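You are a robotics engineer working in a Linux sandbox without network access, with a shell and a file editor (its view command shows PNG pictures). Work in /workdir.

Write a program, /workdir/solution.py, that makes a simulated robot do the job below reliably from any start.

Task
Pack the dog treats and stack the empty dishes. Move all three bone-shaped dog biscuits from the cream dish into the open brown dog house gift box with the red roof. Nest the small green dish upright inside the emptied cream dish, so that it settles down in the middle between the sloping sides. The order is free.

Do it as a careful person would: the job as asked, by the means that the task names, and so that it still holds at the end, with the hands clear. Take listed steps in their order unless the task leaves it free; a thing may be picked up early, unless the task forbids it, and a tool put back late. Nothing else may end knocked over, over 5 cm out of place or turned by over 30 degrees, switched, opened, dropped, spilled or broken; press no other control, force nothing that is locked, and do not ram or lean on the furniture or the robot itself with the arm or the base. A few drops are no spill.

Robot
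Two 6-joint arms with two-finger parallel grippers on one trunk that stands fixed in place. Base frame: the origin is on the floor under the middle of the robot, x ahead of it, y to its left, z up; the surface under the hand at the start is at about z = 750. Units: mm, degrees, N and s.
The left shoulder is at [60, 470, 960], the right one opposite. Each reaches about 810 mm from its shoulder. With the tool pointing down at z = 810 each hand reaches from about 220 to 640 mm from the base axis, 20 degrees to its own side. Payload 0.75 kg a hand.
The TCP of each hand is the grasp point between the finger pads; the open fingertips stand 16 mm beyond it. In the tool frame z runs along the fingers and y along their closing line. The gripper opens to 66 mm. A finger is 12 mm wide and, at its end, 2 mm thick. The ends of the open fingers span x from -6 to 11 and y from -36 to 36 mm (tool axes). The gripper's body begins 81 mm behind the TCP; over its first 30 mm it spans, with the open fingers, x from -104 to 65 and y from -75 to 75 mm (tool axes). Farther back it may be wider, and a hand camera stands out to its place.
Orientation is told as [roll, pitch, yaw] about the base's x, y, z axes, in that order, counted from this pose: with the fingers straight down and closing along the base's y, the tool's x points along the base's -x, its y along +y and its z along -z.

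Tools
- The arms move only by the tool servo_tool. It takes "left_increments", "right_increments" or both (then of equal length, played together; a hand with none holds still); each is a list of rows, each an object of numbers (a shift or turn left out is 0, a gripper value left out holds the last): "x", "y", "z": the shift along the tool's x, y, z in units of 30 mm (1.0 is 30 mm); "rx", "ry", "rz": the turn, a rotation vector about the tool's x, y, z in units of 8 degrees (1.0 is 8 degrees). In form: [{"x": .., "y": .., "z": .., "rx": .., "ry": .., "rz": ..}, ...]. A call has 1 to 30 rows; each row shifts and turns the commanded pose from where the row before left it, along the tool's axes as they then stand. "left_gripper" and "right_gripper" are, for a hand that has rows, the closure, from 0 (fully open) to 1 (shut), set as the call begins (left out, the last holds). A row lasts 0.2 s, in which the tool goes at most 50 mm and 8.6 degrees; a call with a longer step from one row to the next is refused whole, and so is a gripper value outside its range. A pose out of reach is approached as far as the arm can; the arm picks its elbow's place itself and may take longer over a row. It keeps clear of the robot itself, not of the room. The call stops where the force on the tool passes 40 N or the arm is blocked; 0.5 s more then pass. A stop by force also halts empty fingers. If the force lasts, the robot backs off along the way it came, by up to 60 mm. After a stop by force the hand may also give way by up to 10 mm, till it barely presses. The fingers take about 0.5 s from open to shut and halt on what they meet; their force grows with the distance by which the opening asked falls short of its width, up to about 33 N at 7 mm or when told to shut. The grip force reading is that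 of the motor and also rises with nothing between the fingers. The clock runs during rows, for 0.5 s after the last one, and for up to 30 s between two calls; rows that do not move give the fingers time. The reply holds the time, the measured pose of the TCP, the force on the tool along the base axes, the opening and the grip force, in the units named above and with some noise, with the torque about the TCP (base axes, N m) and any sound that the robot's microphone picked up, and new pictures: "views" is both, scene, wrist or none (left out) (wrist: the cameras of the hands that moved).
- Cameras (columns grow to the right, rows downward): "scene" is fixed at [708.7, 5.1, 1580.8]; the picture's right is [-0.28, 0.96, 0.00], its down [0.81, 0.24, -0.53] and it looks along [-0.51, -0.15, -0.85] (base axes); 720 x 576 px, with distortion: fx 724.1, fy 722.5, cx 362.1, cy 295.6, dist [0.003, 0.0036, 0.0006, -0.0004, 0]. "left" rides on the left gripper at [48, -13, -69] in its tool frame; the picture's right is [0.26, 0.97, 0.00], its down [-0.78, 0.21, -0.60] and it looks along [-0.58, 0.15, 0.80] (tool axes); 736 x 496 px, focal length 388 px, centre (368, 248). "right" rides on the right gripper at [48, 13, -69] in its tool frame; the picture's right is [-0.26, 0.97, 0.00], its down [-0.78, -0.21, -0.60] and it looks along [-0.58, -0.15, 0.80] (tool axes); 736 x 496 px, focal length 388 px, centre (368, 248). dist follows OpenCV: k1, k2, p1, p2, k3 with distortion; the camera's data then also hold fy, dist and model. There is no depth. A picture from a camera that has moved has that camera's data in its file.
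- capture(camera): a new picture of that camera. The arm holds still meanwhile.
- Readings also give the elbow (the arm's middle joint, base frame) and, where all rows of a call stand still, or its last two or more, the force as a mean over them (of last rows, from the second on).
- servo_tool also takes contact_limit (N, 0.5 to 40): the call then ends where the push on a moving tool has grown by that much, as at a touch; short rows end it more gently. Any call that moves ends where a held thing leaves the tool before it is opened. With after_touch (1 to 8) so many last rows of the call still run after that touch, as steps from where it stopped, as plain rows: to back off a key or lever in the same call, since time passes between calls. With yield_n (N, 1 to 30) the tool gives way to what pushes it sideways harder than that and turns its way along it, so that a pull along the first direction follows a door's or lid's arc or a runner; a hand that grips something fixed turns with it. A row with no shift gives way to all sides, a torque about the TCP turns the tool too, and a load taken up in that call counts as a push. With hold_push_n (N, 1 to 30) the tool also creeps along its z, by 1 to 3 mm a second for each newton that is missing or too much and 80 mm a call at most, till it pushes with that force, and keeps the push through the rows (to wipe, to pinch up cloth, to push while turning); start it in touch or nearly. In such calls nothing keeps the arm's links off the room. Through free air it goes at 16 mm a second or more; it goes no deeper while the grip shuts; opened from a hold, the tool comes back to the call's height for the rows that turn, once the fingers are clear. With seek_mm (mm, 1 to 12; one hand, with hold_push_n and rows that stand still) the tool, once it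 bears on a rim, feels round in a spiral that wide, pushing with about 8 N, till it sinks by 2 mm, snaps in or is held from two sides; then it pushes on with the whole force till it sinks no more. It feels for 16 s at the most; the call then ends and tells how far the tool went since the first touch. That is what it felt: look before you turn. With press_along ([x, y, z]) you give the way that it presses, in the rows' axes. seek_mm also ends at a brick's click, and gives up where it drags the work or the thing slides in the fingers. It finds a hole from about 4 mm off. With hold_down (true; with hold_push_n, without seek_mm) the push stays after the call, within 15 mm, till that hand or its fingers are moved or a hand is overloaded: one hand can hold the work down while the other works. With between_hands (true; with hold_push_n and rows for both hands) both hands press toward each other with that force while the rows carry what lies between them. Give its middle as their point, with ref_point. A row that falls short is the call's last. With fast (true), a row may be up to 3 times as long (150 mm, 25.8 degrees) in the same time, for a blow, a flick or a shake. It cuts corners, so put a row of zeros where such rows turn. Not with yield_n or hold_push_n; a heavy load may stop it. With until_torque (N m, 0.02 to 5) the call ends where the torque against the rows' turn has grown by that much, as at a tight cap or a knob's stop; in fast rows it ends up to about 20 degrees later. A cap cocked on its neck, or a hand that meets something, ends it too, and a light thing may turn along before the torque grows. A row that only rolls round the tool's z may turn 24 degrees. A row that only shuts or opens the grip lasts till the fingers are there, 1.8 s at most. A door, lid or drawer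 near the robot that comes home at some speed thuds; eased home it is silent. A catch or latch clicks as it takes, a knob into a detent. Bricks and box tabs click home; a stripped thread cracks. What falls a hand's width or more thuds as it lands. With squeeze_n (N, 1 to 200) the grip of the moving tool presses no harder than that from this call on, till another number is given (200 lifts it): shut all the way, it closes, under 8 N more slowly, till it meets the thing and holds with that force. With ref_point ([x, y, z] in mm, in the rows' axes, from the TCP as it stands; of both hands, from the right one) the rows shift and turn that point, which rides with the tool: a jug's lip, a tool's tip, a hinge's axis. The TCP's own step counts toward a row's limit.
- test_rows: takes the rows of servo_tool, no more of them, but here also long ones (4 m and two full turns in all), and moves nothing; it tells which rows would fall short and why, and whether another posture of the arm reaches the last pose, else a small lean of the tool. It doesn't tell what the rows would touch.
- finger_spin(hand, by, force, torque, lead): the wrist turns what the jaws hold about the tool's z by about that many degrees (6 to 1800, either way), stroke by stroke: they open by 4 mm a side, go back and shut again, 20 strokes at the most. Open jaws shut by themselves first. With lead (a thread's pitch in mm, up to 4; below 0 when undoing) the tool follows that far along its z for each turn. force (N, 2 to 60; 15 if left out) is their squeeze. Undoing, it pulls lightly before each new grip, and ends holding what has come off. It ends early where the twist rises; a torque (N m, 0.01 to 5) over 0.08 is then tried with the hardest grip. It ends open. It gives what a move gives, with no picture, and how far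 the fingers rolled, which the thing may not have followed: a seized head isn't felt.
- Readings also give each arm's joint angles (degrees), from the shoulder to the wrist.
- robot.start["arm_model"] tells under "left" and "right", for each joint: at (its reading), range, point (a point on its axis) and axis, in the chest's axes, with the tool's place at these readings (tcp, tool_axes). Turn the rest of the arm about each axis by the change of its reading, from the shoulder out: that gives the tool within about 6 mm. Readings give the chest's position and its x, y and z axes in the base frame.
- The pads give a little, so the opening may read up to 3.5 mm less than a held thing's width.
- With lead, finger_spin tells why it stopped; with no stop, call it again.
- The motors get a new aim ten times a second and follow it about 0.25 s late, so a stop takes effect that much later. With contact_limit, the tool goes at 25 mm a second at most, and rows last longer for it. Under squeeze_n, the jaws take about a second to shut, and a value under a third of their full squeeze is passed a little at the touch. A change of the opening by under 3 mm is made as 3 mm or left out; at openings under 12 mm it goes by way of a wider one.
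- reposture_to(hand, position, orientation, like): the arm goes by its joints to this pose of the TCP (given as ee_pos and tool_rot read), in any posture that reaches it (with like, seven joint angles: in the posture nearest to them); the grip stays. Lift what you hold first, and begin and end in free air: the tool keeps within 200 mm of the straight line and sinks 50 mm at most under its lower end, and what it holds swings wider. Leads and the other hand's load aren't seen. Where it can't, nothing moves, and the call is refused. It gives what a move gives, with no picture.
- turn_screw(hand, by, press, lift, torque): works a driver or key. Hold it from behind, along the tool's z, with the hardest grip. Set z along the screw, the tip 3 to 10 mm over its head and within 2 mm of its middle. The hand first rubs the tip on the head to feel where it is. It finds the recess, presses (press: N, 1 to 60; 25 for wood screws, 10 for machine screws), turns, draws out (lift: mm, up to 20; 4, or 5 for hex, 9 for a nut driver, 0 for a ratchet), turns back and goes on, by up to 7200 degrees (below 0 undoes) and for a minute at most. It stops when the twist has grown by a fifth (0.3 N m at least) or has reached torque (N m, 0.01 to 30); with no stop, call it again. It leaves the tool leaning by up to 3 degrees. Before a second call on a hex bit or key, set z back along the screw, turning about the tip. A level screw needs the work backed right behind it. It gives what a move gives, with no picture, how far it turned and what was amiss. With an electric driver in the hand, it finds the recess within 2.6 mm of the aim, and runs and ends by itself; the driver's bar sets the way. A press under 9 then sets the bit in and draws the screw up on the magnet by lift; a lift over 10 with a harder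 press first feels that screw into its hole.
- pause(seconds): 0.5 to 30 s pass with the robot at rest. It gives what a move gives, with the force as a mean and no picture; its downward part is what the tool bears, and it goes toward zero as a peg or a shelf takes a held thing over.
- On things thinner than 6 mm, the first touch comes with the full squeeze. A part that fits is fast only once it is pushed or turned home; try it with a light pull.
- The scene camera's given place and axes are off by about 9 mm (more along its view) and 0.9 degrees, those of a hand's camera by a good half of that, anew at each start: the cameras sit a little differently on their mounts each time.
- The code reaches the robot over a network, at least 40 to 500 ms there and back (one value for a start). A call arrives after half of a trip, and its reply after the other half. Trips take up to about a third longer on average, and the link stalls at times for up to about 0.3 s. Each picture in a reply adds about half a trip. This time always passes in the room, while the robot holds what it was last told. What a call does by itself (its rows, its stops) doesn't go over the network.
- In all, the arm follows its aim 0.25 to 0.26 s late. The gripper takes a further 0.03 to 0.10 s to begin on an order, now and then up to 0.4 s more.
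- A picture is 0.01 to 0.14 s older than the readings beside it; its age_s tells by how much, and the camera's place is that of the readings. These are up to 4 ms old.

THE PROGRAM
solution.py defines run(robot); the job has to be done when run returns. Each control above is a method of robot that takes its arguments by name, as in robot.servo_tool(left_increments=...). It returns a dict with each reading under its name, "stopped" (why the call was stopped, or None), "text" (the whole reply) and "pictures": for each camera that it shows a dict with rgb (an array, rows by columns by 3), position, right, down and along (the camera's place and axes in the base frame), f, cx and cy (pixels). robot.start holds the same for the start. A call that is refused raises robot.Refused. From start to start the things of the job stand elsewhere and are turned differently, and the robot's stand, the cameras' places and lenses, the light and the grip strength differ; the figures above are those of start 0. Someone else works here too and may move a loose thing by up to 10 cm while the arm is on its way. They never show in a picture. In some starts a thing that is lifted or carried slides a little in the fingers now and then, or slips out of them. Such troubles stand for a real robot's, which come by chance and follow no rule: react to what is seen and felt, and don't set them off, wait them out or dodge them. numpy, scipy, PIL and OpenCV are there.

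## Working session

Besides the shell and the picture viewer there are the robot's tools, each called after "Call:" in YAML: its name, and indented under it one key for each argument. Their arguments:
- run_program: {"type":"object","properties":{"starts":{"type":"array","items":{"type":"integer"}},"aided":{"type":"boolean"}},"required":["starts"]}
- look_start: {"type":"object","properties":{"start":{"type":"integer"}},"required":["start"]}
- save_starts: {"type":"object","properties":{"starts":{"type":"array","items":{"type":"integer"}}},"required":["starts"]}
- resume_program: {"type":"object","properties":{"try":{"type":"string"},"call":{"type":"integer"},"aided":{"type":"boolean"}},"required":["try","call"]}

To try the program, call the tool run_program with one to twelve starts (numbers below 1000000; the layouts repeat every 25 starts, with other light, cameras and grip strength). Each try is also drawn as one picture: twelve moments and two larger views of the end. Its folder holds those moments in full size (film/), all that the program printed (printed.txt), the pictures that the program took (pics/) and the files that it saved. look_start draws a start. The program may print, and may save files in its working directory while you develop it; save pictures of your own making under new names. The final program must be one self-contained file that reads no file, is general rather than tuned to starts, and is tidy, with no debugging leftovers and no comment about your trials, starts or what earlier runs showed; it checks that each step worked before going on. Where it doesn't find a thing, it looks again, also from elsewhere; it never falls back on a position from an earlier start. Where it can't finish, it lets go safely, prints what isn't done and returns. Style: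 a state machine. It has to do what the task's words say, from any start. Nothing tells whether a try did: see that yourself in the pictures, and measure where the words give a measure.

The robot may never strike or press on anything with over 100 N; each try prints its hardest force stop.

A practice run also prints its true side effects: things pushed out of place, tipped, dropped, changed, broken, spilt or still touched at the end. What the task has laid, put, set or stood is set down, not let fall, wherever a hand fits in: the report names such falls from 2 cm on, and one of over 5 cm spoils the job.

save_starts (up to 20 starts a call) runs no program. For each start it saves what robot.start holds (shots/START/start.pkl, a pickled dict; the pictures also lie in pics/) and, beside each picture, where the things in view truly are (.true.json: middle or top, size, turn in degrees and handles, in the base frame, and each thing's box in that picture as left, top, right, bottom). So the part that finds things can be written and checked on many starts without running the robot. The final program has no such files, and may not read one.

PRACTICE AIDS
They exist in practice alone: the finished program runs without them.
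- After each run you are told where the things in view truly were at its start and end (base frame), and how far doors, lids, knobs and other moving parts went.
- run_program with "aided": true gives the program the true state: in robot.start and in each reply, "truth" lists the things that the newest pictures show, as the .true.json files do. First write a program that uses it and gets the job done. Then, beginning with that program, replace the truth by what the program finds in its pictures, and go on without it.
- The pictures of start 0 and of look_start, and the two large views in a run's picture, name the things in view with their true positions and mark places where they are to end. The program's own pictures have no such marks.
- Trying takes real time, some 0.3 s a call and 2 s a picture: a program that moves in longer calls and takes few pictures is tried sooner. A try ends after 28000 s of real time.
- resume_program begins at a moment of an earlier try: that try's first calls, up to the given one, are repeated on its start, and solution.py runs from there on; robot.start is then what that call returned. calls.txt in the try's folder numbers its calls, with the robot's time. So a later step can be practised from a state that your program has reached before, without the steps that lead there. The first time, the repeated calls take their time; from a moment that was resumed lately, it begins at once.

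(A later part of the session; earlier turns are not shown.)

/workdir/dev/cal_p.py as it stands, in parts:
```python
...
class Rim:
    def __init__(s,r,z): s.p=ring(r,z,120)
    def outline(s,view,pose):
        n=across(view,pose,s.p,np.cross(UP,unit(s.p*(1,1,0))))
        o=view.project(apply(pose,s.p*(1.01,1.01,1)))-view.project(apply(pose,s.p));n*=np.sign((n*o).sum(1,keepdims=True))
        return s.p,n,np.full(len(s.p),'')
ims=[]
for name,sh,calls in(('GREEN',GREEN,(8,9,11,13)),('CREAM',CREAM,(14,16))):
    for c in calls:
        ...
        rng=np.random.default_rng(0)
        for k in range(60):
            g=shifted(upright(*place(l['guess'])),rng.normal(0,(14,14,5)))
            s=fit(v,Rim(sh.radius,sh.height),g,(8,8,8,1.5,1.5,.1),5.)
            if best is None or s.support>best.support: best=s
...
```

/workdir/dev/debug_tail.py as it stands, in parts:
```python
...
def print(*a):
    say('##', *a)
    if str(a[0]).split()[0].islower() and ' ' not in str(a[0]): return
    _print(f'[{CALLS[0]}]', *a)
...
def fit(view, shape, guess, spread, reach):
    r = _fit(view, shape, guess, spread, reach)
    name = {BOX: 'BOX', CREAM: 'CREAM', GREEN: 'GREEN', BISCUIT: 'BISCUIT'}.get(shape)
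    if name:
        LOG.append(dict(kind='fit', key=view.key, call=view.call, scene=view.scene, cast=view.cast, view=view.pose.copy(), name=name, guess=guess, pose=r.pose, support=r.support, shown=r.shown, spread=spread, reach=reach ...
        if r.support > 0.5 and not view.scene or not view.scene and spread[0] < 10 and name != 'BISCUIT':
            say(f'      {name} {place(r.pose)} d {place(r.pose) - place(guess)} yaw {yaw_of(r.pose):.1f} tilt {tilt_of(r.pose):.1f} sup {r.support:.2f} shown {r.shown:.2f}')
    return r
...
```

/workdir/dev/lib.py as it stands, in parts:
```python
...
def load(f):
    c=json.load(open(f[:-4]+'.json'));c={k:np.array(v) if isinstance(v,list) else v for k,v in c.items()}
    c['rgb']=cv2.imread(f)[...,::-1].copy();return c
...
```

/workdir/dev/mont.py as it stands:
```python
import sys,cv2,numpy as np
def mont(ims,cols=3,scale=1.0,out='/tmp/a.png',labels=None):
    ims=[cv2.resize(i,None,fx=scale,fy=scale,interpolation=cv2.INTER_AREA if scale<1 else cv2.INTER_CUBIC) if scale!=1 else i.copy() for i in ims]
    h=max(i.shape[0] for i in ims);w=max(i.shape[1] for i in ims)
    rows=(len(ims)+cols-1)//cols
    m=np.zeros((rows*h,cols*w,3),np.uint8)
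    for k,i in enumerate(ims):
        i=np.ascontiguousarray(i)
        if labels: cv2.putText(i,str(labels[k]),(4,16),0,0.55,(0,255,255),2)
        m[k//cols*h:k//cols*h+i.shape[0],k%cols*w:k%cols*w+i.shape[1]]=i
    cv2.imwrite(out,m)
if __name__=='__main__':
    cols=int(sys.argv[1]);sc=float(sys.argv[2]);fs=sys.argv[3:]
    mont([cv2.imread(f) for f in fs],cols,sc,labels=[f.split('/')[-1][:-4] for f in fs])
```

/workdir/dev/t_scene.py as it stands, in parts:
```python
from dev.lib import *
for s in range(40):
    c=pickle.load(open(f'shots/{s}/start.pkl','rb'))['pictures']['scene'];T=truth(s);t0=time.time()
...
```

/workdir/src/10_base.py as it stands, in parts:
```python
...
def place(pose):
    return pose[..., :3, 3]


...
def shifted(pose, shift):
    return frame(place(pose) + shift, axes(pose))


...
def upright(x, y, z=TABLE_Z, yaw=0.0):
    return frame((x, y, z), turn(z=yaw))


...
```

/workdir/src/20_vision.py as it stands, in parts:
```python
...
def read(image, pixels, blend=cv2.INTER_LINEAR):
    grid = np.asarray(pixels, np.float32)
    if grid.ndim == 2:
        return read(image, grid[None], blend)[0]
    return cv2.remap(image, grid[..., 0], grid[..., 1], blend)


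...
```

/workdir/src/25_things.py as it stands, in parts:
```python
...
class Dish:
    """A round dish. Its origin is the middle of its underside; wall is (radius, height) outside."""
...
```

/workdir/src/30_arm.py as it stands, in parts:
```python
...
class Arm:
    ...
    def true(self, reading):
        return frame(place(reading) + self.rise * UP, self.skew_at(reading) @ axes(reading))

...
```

View /tmp/a.png

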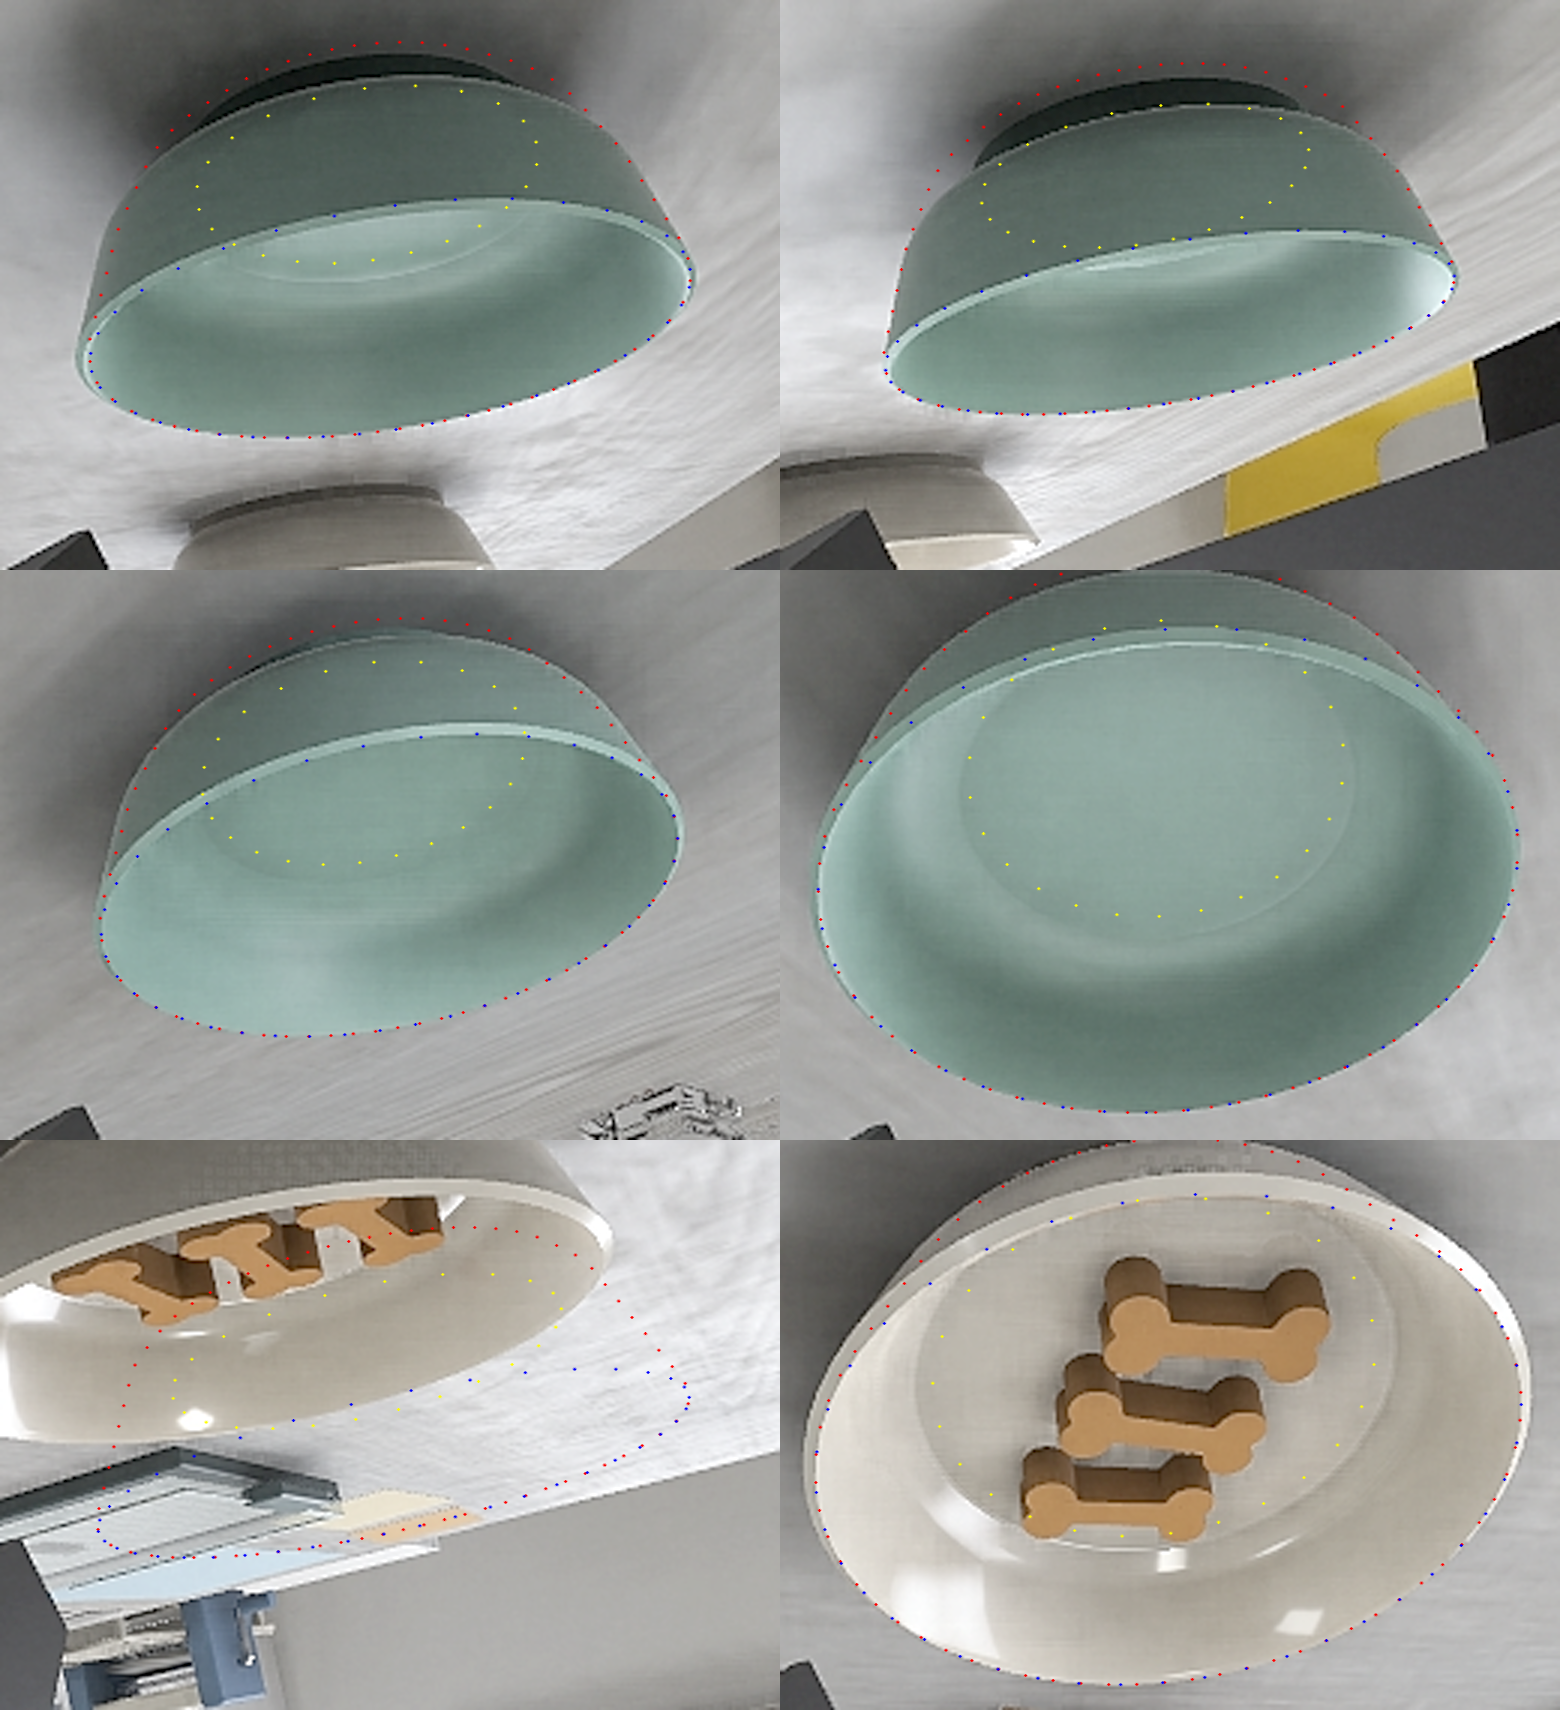

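```bash
cd /workdir; python3 - <<'EOF'
import json
seen={}
for s in range(25):
    T=json.load(open(f'shots/{s}/pics/000_scene.true.json'))['things']
    o={t['name']:t for t in T}
    print(s,'box',o['dog house gift box']['centre'][:2],o['dog house gift box']['yaw'],'cream',o['treat dish']['centre'][:2],'green',o['bead dish']['centre'][:2])
    for t in T:
        if t['name'] not in('dog biscuit','dog house gift box','treat dish','bead dish','gift box roof'): seen.setdefault(t['name'],set()).add((tuple(t['centre'][:2]),tuple(t.get('size',())),tuple(t.get('foot_top_z',()))))
for k,v in seen.items(): print(k,len(v),list(v)[:3])
EOF
grep -n "^##\|^\[" runs/007_start0/log.txt | cut -c1-150 | sed -n 1,50p; ls runs/007_start0/pics | grep png | tr '\n' ' '
```

```text
0 box [491.0, -55.0] 12.0 cream [300.0, 0.0] green [321.0, -293.0]
1 box [542.0, -132.0] 157.0 cream [400.0, -50.0] green [458.0, -255.0]
2 box [531.0, -37.0] -136.0 cream [350.0, -50.0] green [343.0, -317.0]
3 box [568.0, 10.0] -15.0 cream [400.0, 0.0] green [395.0, -257.0]
4 box [566.0, 46.0] 164.0 cream [350.0, 50.0] green [367.0, -222.0]
5 box [507.0, 74.0] 72.0 cream [350.0, 0.0] green [355.0, -279.0]
6 box [658.0, -72.0] 86.0 cream [350.0, -50.0] green [290.0, -254.0]
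7 box [522.0, -28.0] -83.0 cream [350.0, 0.0] green [304.0, -161.0]
8 box [555.0, -36.0] -137.0 cream [350.0, 0.0] green [325.0, -296.0]
9 box [628.0, 89.0] -1.0 cream [300.0, 50.0] green [280.0, -221.0]
10 box [537.0, 77.0] 24.0 cream [350.0, 50.0] green [337.0, -154.0]
11 box [435.0, -25.0] -142.0 cream [300.0, 50.0] green [243.0, -220.0]
12 box [430.0, -22.0] -48.0 cream [300.0, -50.0] green [322.0, -188.0]
13 box [570.0, 8.0] -104.0 cream [400.0, 0.0] green [401.0, -260.0]
14 box [559.0, -33.0] 20.0 cream [350.0, -50.0] green [361.0, -231.0]
15 box [617.0, 139.0] 97.0 cream [350.0, 50.0] green [402.0, -112.0]
16 box [518.0, 70.0] -133.0 cream [350.0, 0.0] green [338.0, -177.0]
17 box [505.0, 36.0] 37.0 cream [350.0, 0.0] green [406.0, -233.0]
18 box [496.0, 3.0] 37.0 cream [350.0, 50.0] green [407.0, -129.0]
19 box [489.0, 11.0] -165.0 cream [350.0, 0.0] green [310.0, -150.0]
20 box [504.0, -68.0] -6.0 cream [350.0, 0.0] green [359.0, -269.0]
21 box [507.0, 86.0] -36.0 cream [300.0, 50.0] green [285.0, -95.0]
22 box [580.0, 118.0] 23.0 cream [350.0, 50.0] green [329.0, -162.0]
23 box [498.0, 99.0] 155.0 cream [350.0, 0.0] green [383.0, -257.0]
24 box [544.0, -48.0] 50.0 cream [300.0, -50.0] green [353.0, -310.0]
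small acrylic block 8 [((586.0, -320.0), (42.0, 48.0, 17.0), (753.0, 770.0)), ((536.0, -320.0), (42.0, 48.0, 17.0), (753.0, 770.0)), ((536.0, -370.0), (42.0, 48.0, 17.0), (753.0, 770.0))]
stamping platform lid 8 [((495.0, 290.0), (), ()), ((495.0, 190.0), (), ()), ((545.0, 240.0), (), ())]
stamping platform 7 [((549.0, 190.0), (150.0, 178.0, 17.0), (750.0, 767.0)), ((499.0, 190.0), (150.0, 178.0, 17.0), (750.0, 767.0)), ((599.0, 240.0), (150.0, 178.0, 17.0), (750.0, 767.0))]
woof word stamp 7 [((565.0, 285.0), (38.0, 14.0, 3.0), (758.0, 761.0)), ((615.0, 235.0), (38.0, 14.0, 3.0), (758.0, 761.0)), ((515.0, 285.0), (38.0, 14.0, 3.0), (758.0, 761.0))]
white card scrap 13 [((583.0, -239.0), (), ()), ((583.0, -140.0), (), ()), ((533.0, -139.0), (), ())]
dog stamp 7 [((672.0, -302.0), (49.0, 54.0, 3.0), (767.0, 770.0)), ((622.0, -352.0), (49.0, 54.0, 3.0), (767.0, 770.0)), ((672.0, -251.0), (49.0, 54.0, 3.0), (767.0, 770.0))]
large acrylic block 4 [((623.0, -253.0), (71.0, 81.0, 17.0), (750.0, 767.0)), ((623.0, -303.0), (71.0, 81.0, 17.0), (750.0, 767.0)), ((623.0, -353.0), (71.0, 81.0, 17.0), (750.0, 767.0))]
black ink pad 2 [((629.0, -404.0), (100.0, 69.0, 15.0), (753.0, 768.0)), ((630.0, -453.0), (100.0, 69.0, 15.0), (753.0, 768.0))]
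black ink pad lid 2 [((630.0, -453.0), (97.0, 66.0, 11.0), (750.0, 761.0)), ((629.0, -404.0), (97.0, 66.0, 11.0), (750.0, 761.0))]
cream card 4 [((490.0, 480.0), (), ()), ((490.0, 430.0), (), ()), ((440.0, 380.0), (), ())]
kraft card offcut 1 [((675.0, 110.0), (), ())]
1:## survey
3:[1] t=2 r to [ 340. -450. 1060.] err [-2.4  0.2  3.3] rot 1.1 q [  4. -16. 106.   0.  89.   4.] F [13.  1.  7.] op 66.0 0.0
5:[2] t=7 l to [ 340.  450. 1060.] err [-3.1  0.9  4.3] rot 1.6 q [ -3. -16. 106.  -1.  89.  -3.] F [12. -2.  6.] op 66.0 0.1
7:## reach_biscuit
9:[4] t=14 r to [433.8 -41.9 935.7] err [ 1.  -0.5  0.2] rot 0.7 q [49. 39. 55. -1. 76. 44.] F [-15. -18.  -2.] op 66.0 0.0
17:[6] t=24 r to [344.7   1.1 908.8] err [ 0.5 -0.1 -4.7] rot 0.6 q [  59.   39.   61.    1.   74. -124.] F [15. 23. -0.] op 66.0 0.1
26:[8] t=36 r to [302.6  -0.3 818.4] err [0.5 0.2 0.2] rot 0.3 q [62. 43. 70.  1. 65. 66.] F [1. 1. 6.] op 49.0 0.1
32:## take_biscuit
34:[9] t=38 r to [301.7   1.9 786. ] err [ 2.1 -1.3  0.4] rot 0.6 q [63. 47. 71.  0. 61. 65.] F [-0. -2.  5.] op 49.0 0.0
36:[10] t=39 r to [301.8   1.9 775. ] err [ 1.9 -0.1  0.8] rot 0.5 q [63. 48. 71.  0. 60. 65.] F [2. 2. 5.] op 49.0 0.1
39:[12] t=44 r to [301.7   1.9 820. ] err [-1.3 -2.  -4.3] rot 0.5 q [63. 44. 70.  0. 65. 65.] F [-0. -1. -8.] op 35.5 10.0
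42:## reach_box
44:[13] t=51 r to [ 513.  -125.1  990.8] err [-1.4  2.   1.6] rot 0.6 q [ 36.  23.  77.   8.  49. 127.] F [18. 14.  1.] op 35.5 9.6
53:[14] t=55 r to [499.  -94.4 859.8] err [0.5 0.6 1.1] rot 0.3 q [ 36.  45.  59.  15.  67. 105.] F [2. 1. 5.] op 35.5 9.8
55:## setback: the box is no longer where it was
56:## recover
58:[15] t=56 r to [499.  -94.4 859.8] err [ 0.   0.7 -0.9] rot 0.1 q [ 36.  46.  59.  14.  67. 105.] F [-0. -2.  5.] op 35.5 9.4
59:## reach_box
61:[16] t=60 r to [ 514.1 -132.5  990.8] err [-1.  -0.4  0.2] rot 0.3 q [ 34.  21.  80.   9.  47. 126.] F [18. 12.  2.] op 35.5 9.6
70:[17] t=64 r to [495.8 -87.7 861.8] err [-0.4  0.6  0.9] rot 0.2 q [ 39.  45.  58.   8.  68. 114.] F [3. 2. 5.] op 35.5 9.7
72:## release_biscuit
74:[18] t=65 r to [495.9 -80.8 832.5] err [ 0.9 -0.9 -0.1] rot 0.4 q [ 39.  49.  58.   8.  65. 114.] F [-1. -1.  5.] op 35.5 9.5
76:[19] t=66 r to [496.  -78.6 821.7] err [ 1.  -0.5  0.8] rot 0.5 q [ 39.  49.  58.   9.  63. 114.] F [3. 2. 6.] op 35.5 10.5
79:[21] t=70 r to [495.5 -86.6 860.9] err [-1.4 -0.9 -3.5] rot 0.6 q [ 39.  46.  58.   9.  68. 113.] F [-0.  0. -8.] op 44.5 0.1
80:## reach_biscuit
83:[23] t=84 r to [330.4 -44.8 904.4] err [-0.2  0.6 -1.7] rot 0.4 q [  58.   32.   74.   -1.   73. -125.] F [12. 18. -3.] op 44.5 0.1
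90:[24] t=87 r to [310.1  -0.4 817.8] err [ 1.2 -0.1 -1.6] rot 0.3 q [  63.   43.   71.   -3.   64. -119.] F [1. 3. 6.] op 48.5 0.1
95:## take_biscuit
97:[25] t=89 r to [314.3   0.2 784.6] err [ 0.2 -0.6 -0.1] rot 0.4 q [  63.   47.   71.   -3.   60. -119.] F [2. 2. 5.] op 48.5 0.1
99:[26] t=90 r to [314.8   0.2 773.6] err [ 0.2 -1.2 -0.2] rot 0.4 q [  63.   48.   71.   -3.   59. -119.] F [-2. -3.  6.] op 48.5 0.1
102:[28] t=96 r to [312.8   0.1 818.6] err [ 1.3 -0.8 -1.8] rot 0.2 q [  63.   43.   70.   -3.   64. -119.] F [ 0. -2. -8.] op 35.5 10.3
105:## reach_box
109:[31] t=112 r to [ 512.7 -125.8  990.2] err [-2.4  1.   1.3] rot 0.5 q [ 36.  22.  78.   6.  48. 128.] F [17. 13.  2.] op 35.5 10.2
118:[32] t=116 r to [496.2 -89.8 853. ] err [ 0.4 -0.6  1.7] rot 0.1 q [ 36.  43.  65.  16.  60. 103.] F [-12. -10.   2.] op 35.5 9.8
120:## release_biscuit
122:[33] t=118 r to [498.  -82.1 830.2] err [ 0.6 -0.6  1.1] rot 0.3 q [ 37.  46.  65.  17.  57. 102.] F [-12. -10.   3.] op 35.5 9.4
124:[34] t=119 r to [498.  -78.5 819.8] err [-0.1 -0.7 -0.1] rot 0.3 q [ 37.  47.  65.  17.  56. 102.] F [-17. -13.   4.] op 35.5 9.8
127:[36] t=122 r to [497.9 -90.1 852.8] err [ 0.1  0.6 -1.3] rot 0.5 q [ 36.  43.  65.  18.  60. 102.] F [18. 14. -5.] op 44.5 0.0
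128:## reach_biscuit
130:[37] t=128 r to [260.2  39.8 906.3] err [ 0.8 -0.6 -2. ] rot 0.7 q [69. 38. 63. -2. 73. 66.] F [ 8. 23. -2.] op 44.5 0.2
137:[39] t=139 r to [272.2   8.3 819.3] err [ 0.8 -1.2 -1.8] rot 0.6 q [  66.   43.   71.    1.   66. -119.] F [2. 3. 6.] op 48.5 0.1
141:## take_biscuit
143:[40] t=141 r to [272.7   8.2 786.5] err [ 0.3 -1.3 -0.9] rot 0.4 q [  65.   46.   72.    2.   61. -119.] F [1. 4. 6.] op 48.5 0.0
145:[41] t=142 r to [272.2   8.1 775.5] err [ 1.  -1.7  0.2] rot 0.5 q [  65.   47.   72.    1.   60. -119.] F [-1. -4.  8.] op 48.2 0.1
148:[43] t=147 r to [274.    8.2 820.5] err [-0.9  1.2 -0.3] rot 0.4 q [  65.   43.   71.    2.   66. -120.] F [-0. -0. -9.] op 35.5 10.0
151:## reach_box
155:[46] t=163 r to [ 513.9 -126.3  991.4] err [-2.   1.2  3.1] rot 0.7 q [ 36.  22.  78.   6.  49. 128.] F [18. 14.  2.] op 35.5 10.2
164:[47] t=168 r to [493.4 -82.2 866.1] err [ 0.3 -0.   0.5] rot 0.3 q [ 41.  45.  57.   3.  68. 116.] F [2. 2. 6.] op 35.5 9.9
166:## release_biscuit
168:[48] t=169 r to [496.3 -77.1 836.3] err [-1.8 -0.  -1.9] rot 0.6 q [ 41.  49.  56.   5.  66. 115.] F [-6. -7.  3.] op 35.5 10.1
000_left.png 000_right.png 000_scene.png 004_scene.png 005_right.png 005_scene.png 008_right.png 008_scene.png 011_right.png 016_right.png 018_right.png 018_scene.png 019_right.png 022_right.png 022_scene.png 023_right.png 028_right.png 031_right.png 031_scene.png 032_right.png 037_right.png 043_right.png 043_scene.png 044_right.png 049_right.png 050_right.png 050_scene.png 053_right.png 058_right.png 062_right.png 062_scene.png 063_right.png 068_right.png 070_scene.png 071_right.png 071_scene.png 072_right.png 076_right.png 076_scene.png 077_right.png 077_scene.png 078_right.png 078_scene.png 079_right.png 083_right.png 083_scene.png 084_right.png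 084_scene.png 
```

```bash
cd /workdir/runs/007_start0/pics; python3 /workdir/dev/mont.py 3 0.7 016_right.png 019_right.png 023_right.png 028_right.png 044_right.png 049_right.png 068_right.png 072_right.png 076_right.png
```

```text
(no output)
```

View /tmp/a.png

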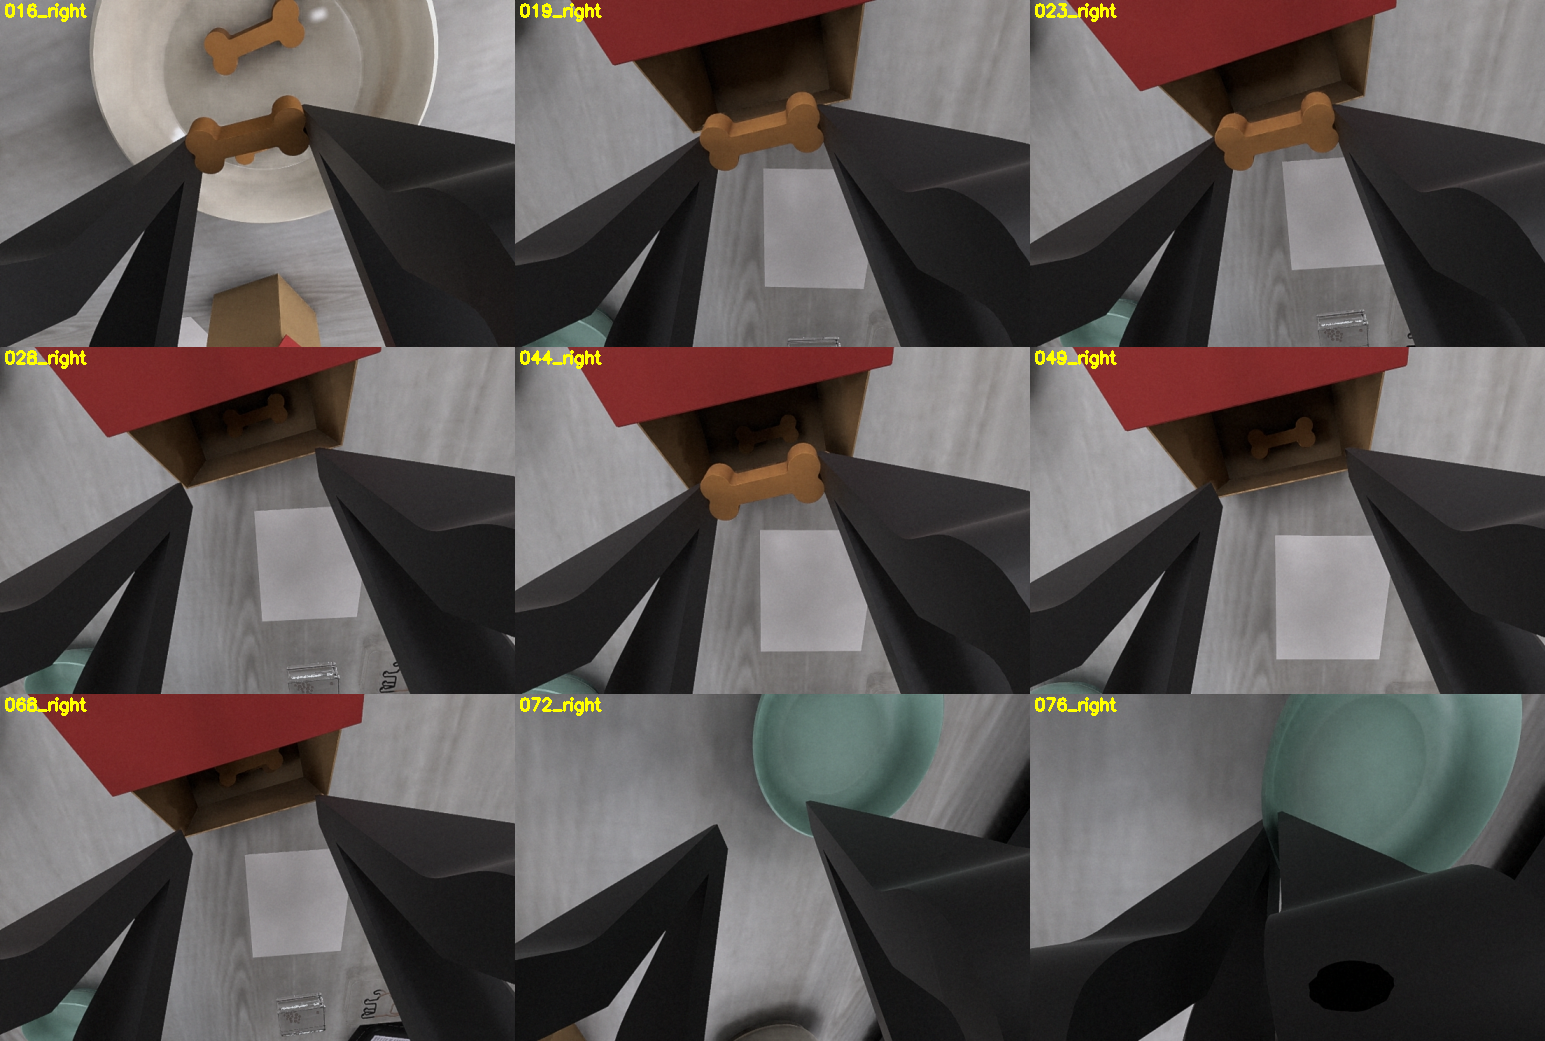

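```bash
cd /workdir; python3 - <<'EOF'
s=open('dev/cal_p.py').read()
s=s.replace("g=shifted(upright(*place(l['guess'])),rng.normal(0,(14,14,5)))","g=shifted(upright(*place(l['guess'])),rng.normal(0,(14,14,5)) if c!=14 else rng.normal((15,-20,-6),(12,12,6)))")
s=s.replace("s=fit(v,Rim(sh.radius,sh.height),g,(8,8,8,1.5,1.5,.1),5.)","d=Dish('',eval(sys.argv[1] if name=='GREEN' else sys.argv[2]),4,sh.colour);s=fit(v,Both(Rim(d.radius,d.height),d),g,(8,8,8,1.5,1.5,.1),5.)")
s=s.replace("ims=[]\n","class Both:\n    def __init__(s,*a): s.a=a\n    def outline(s,v,p): return [np.concatenate(x) for x in zip(*[a.outline(v,p) for a in s.a])]\nims=[]\n").replace("(8,9,11,13)","(8,11)").replace('range(60)','range(40)')
open('dev/cal_p.py','w').write(s)
EOF
python3 -m dev.cal_p "((27,0),(33.5,5.5),(39.5,13),(43,21),(44.5,28),(44.5,29))" "((46,0),(50,4),(55.5,15),(61,31),(61,32))" "(27,6)" "(43,6.5)"
```

```text
GREEN 8 [ 402.9 -261.3  743.3] 3.0370776217452615 0.7788062044287397
GREEN 11 [ 386.7 -266.9  740.6] 0.5011515041901456 0.8901417550823949
CREAM 14 [397.6 -32.3 745. ] 3.2880094099839163 0.4995897416136409
CREAM 16 [399.   -4.4 744.1] 0.3921574400123282 0.847090197155291
```

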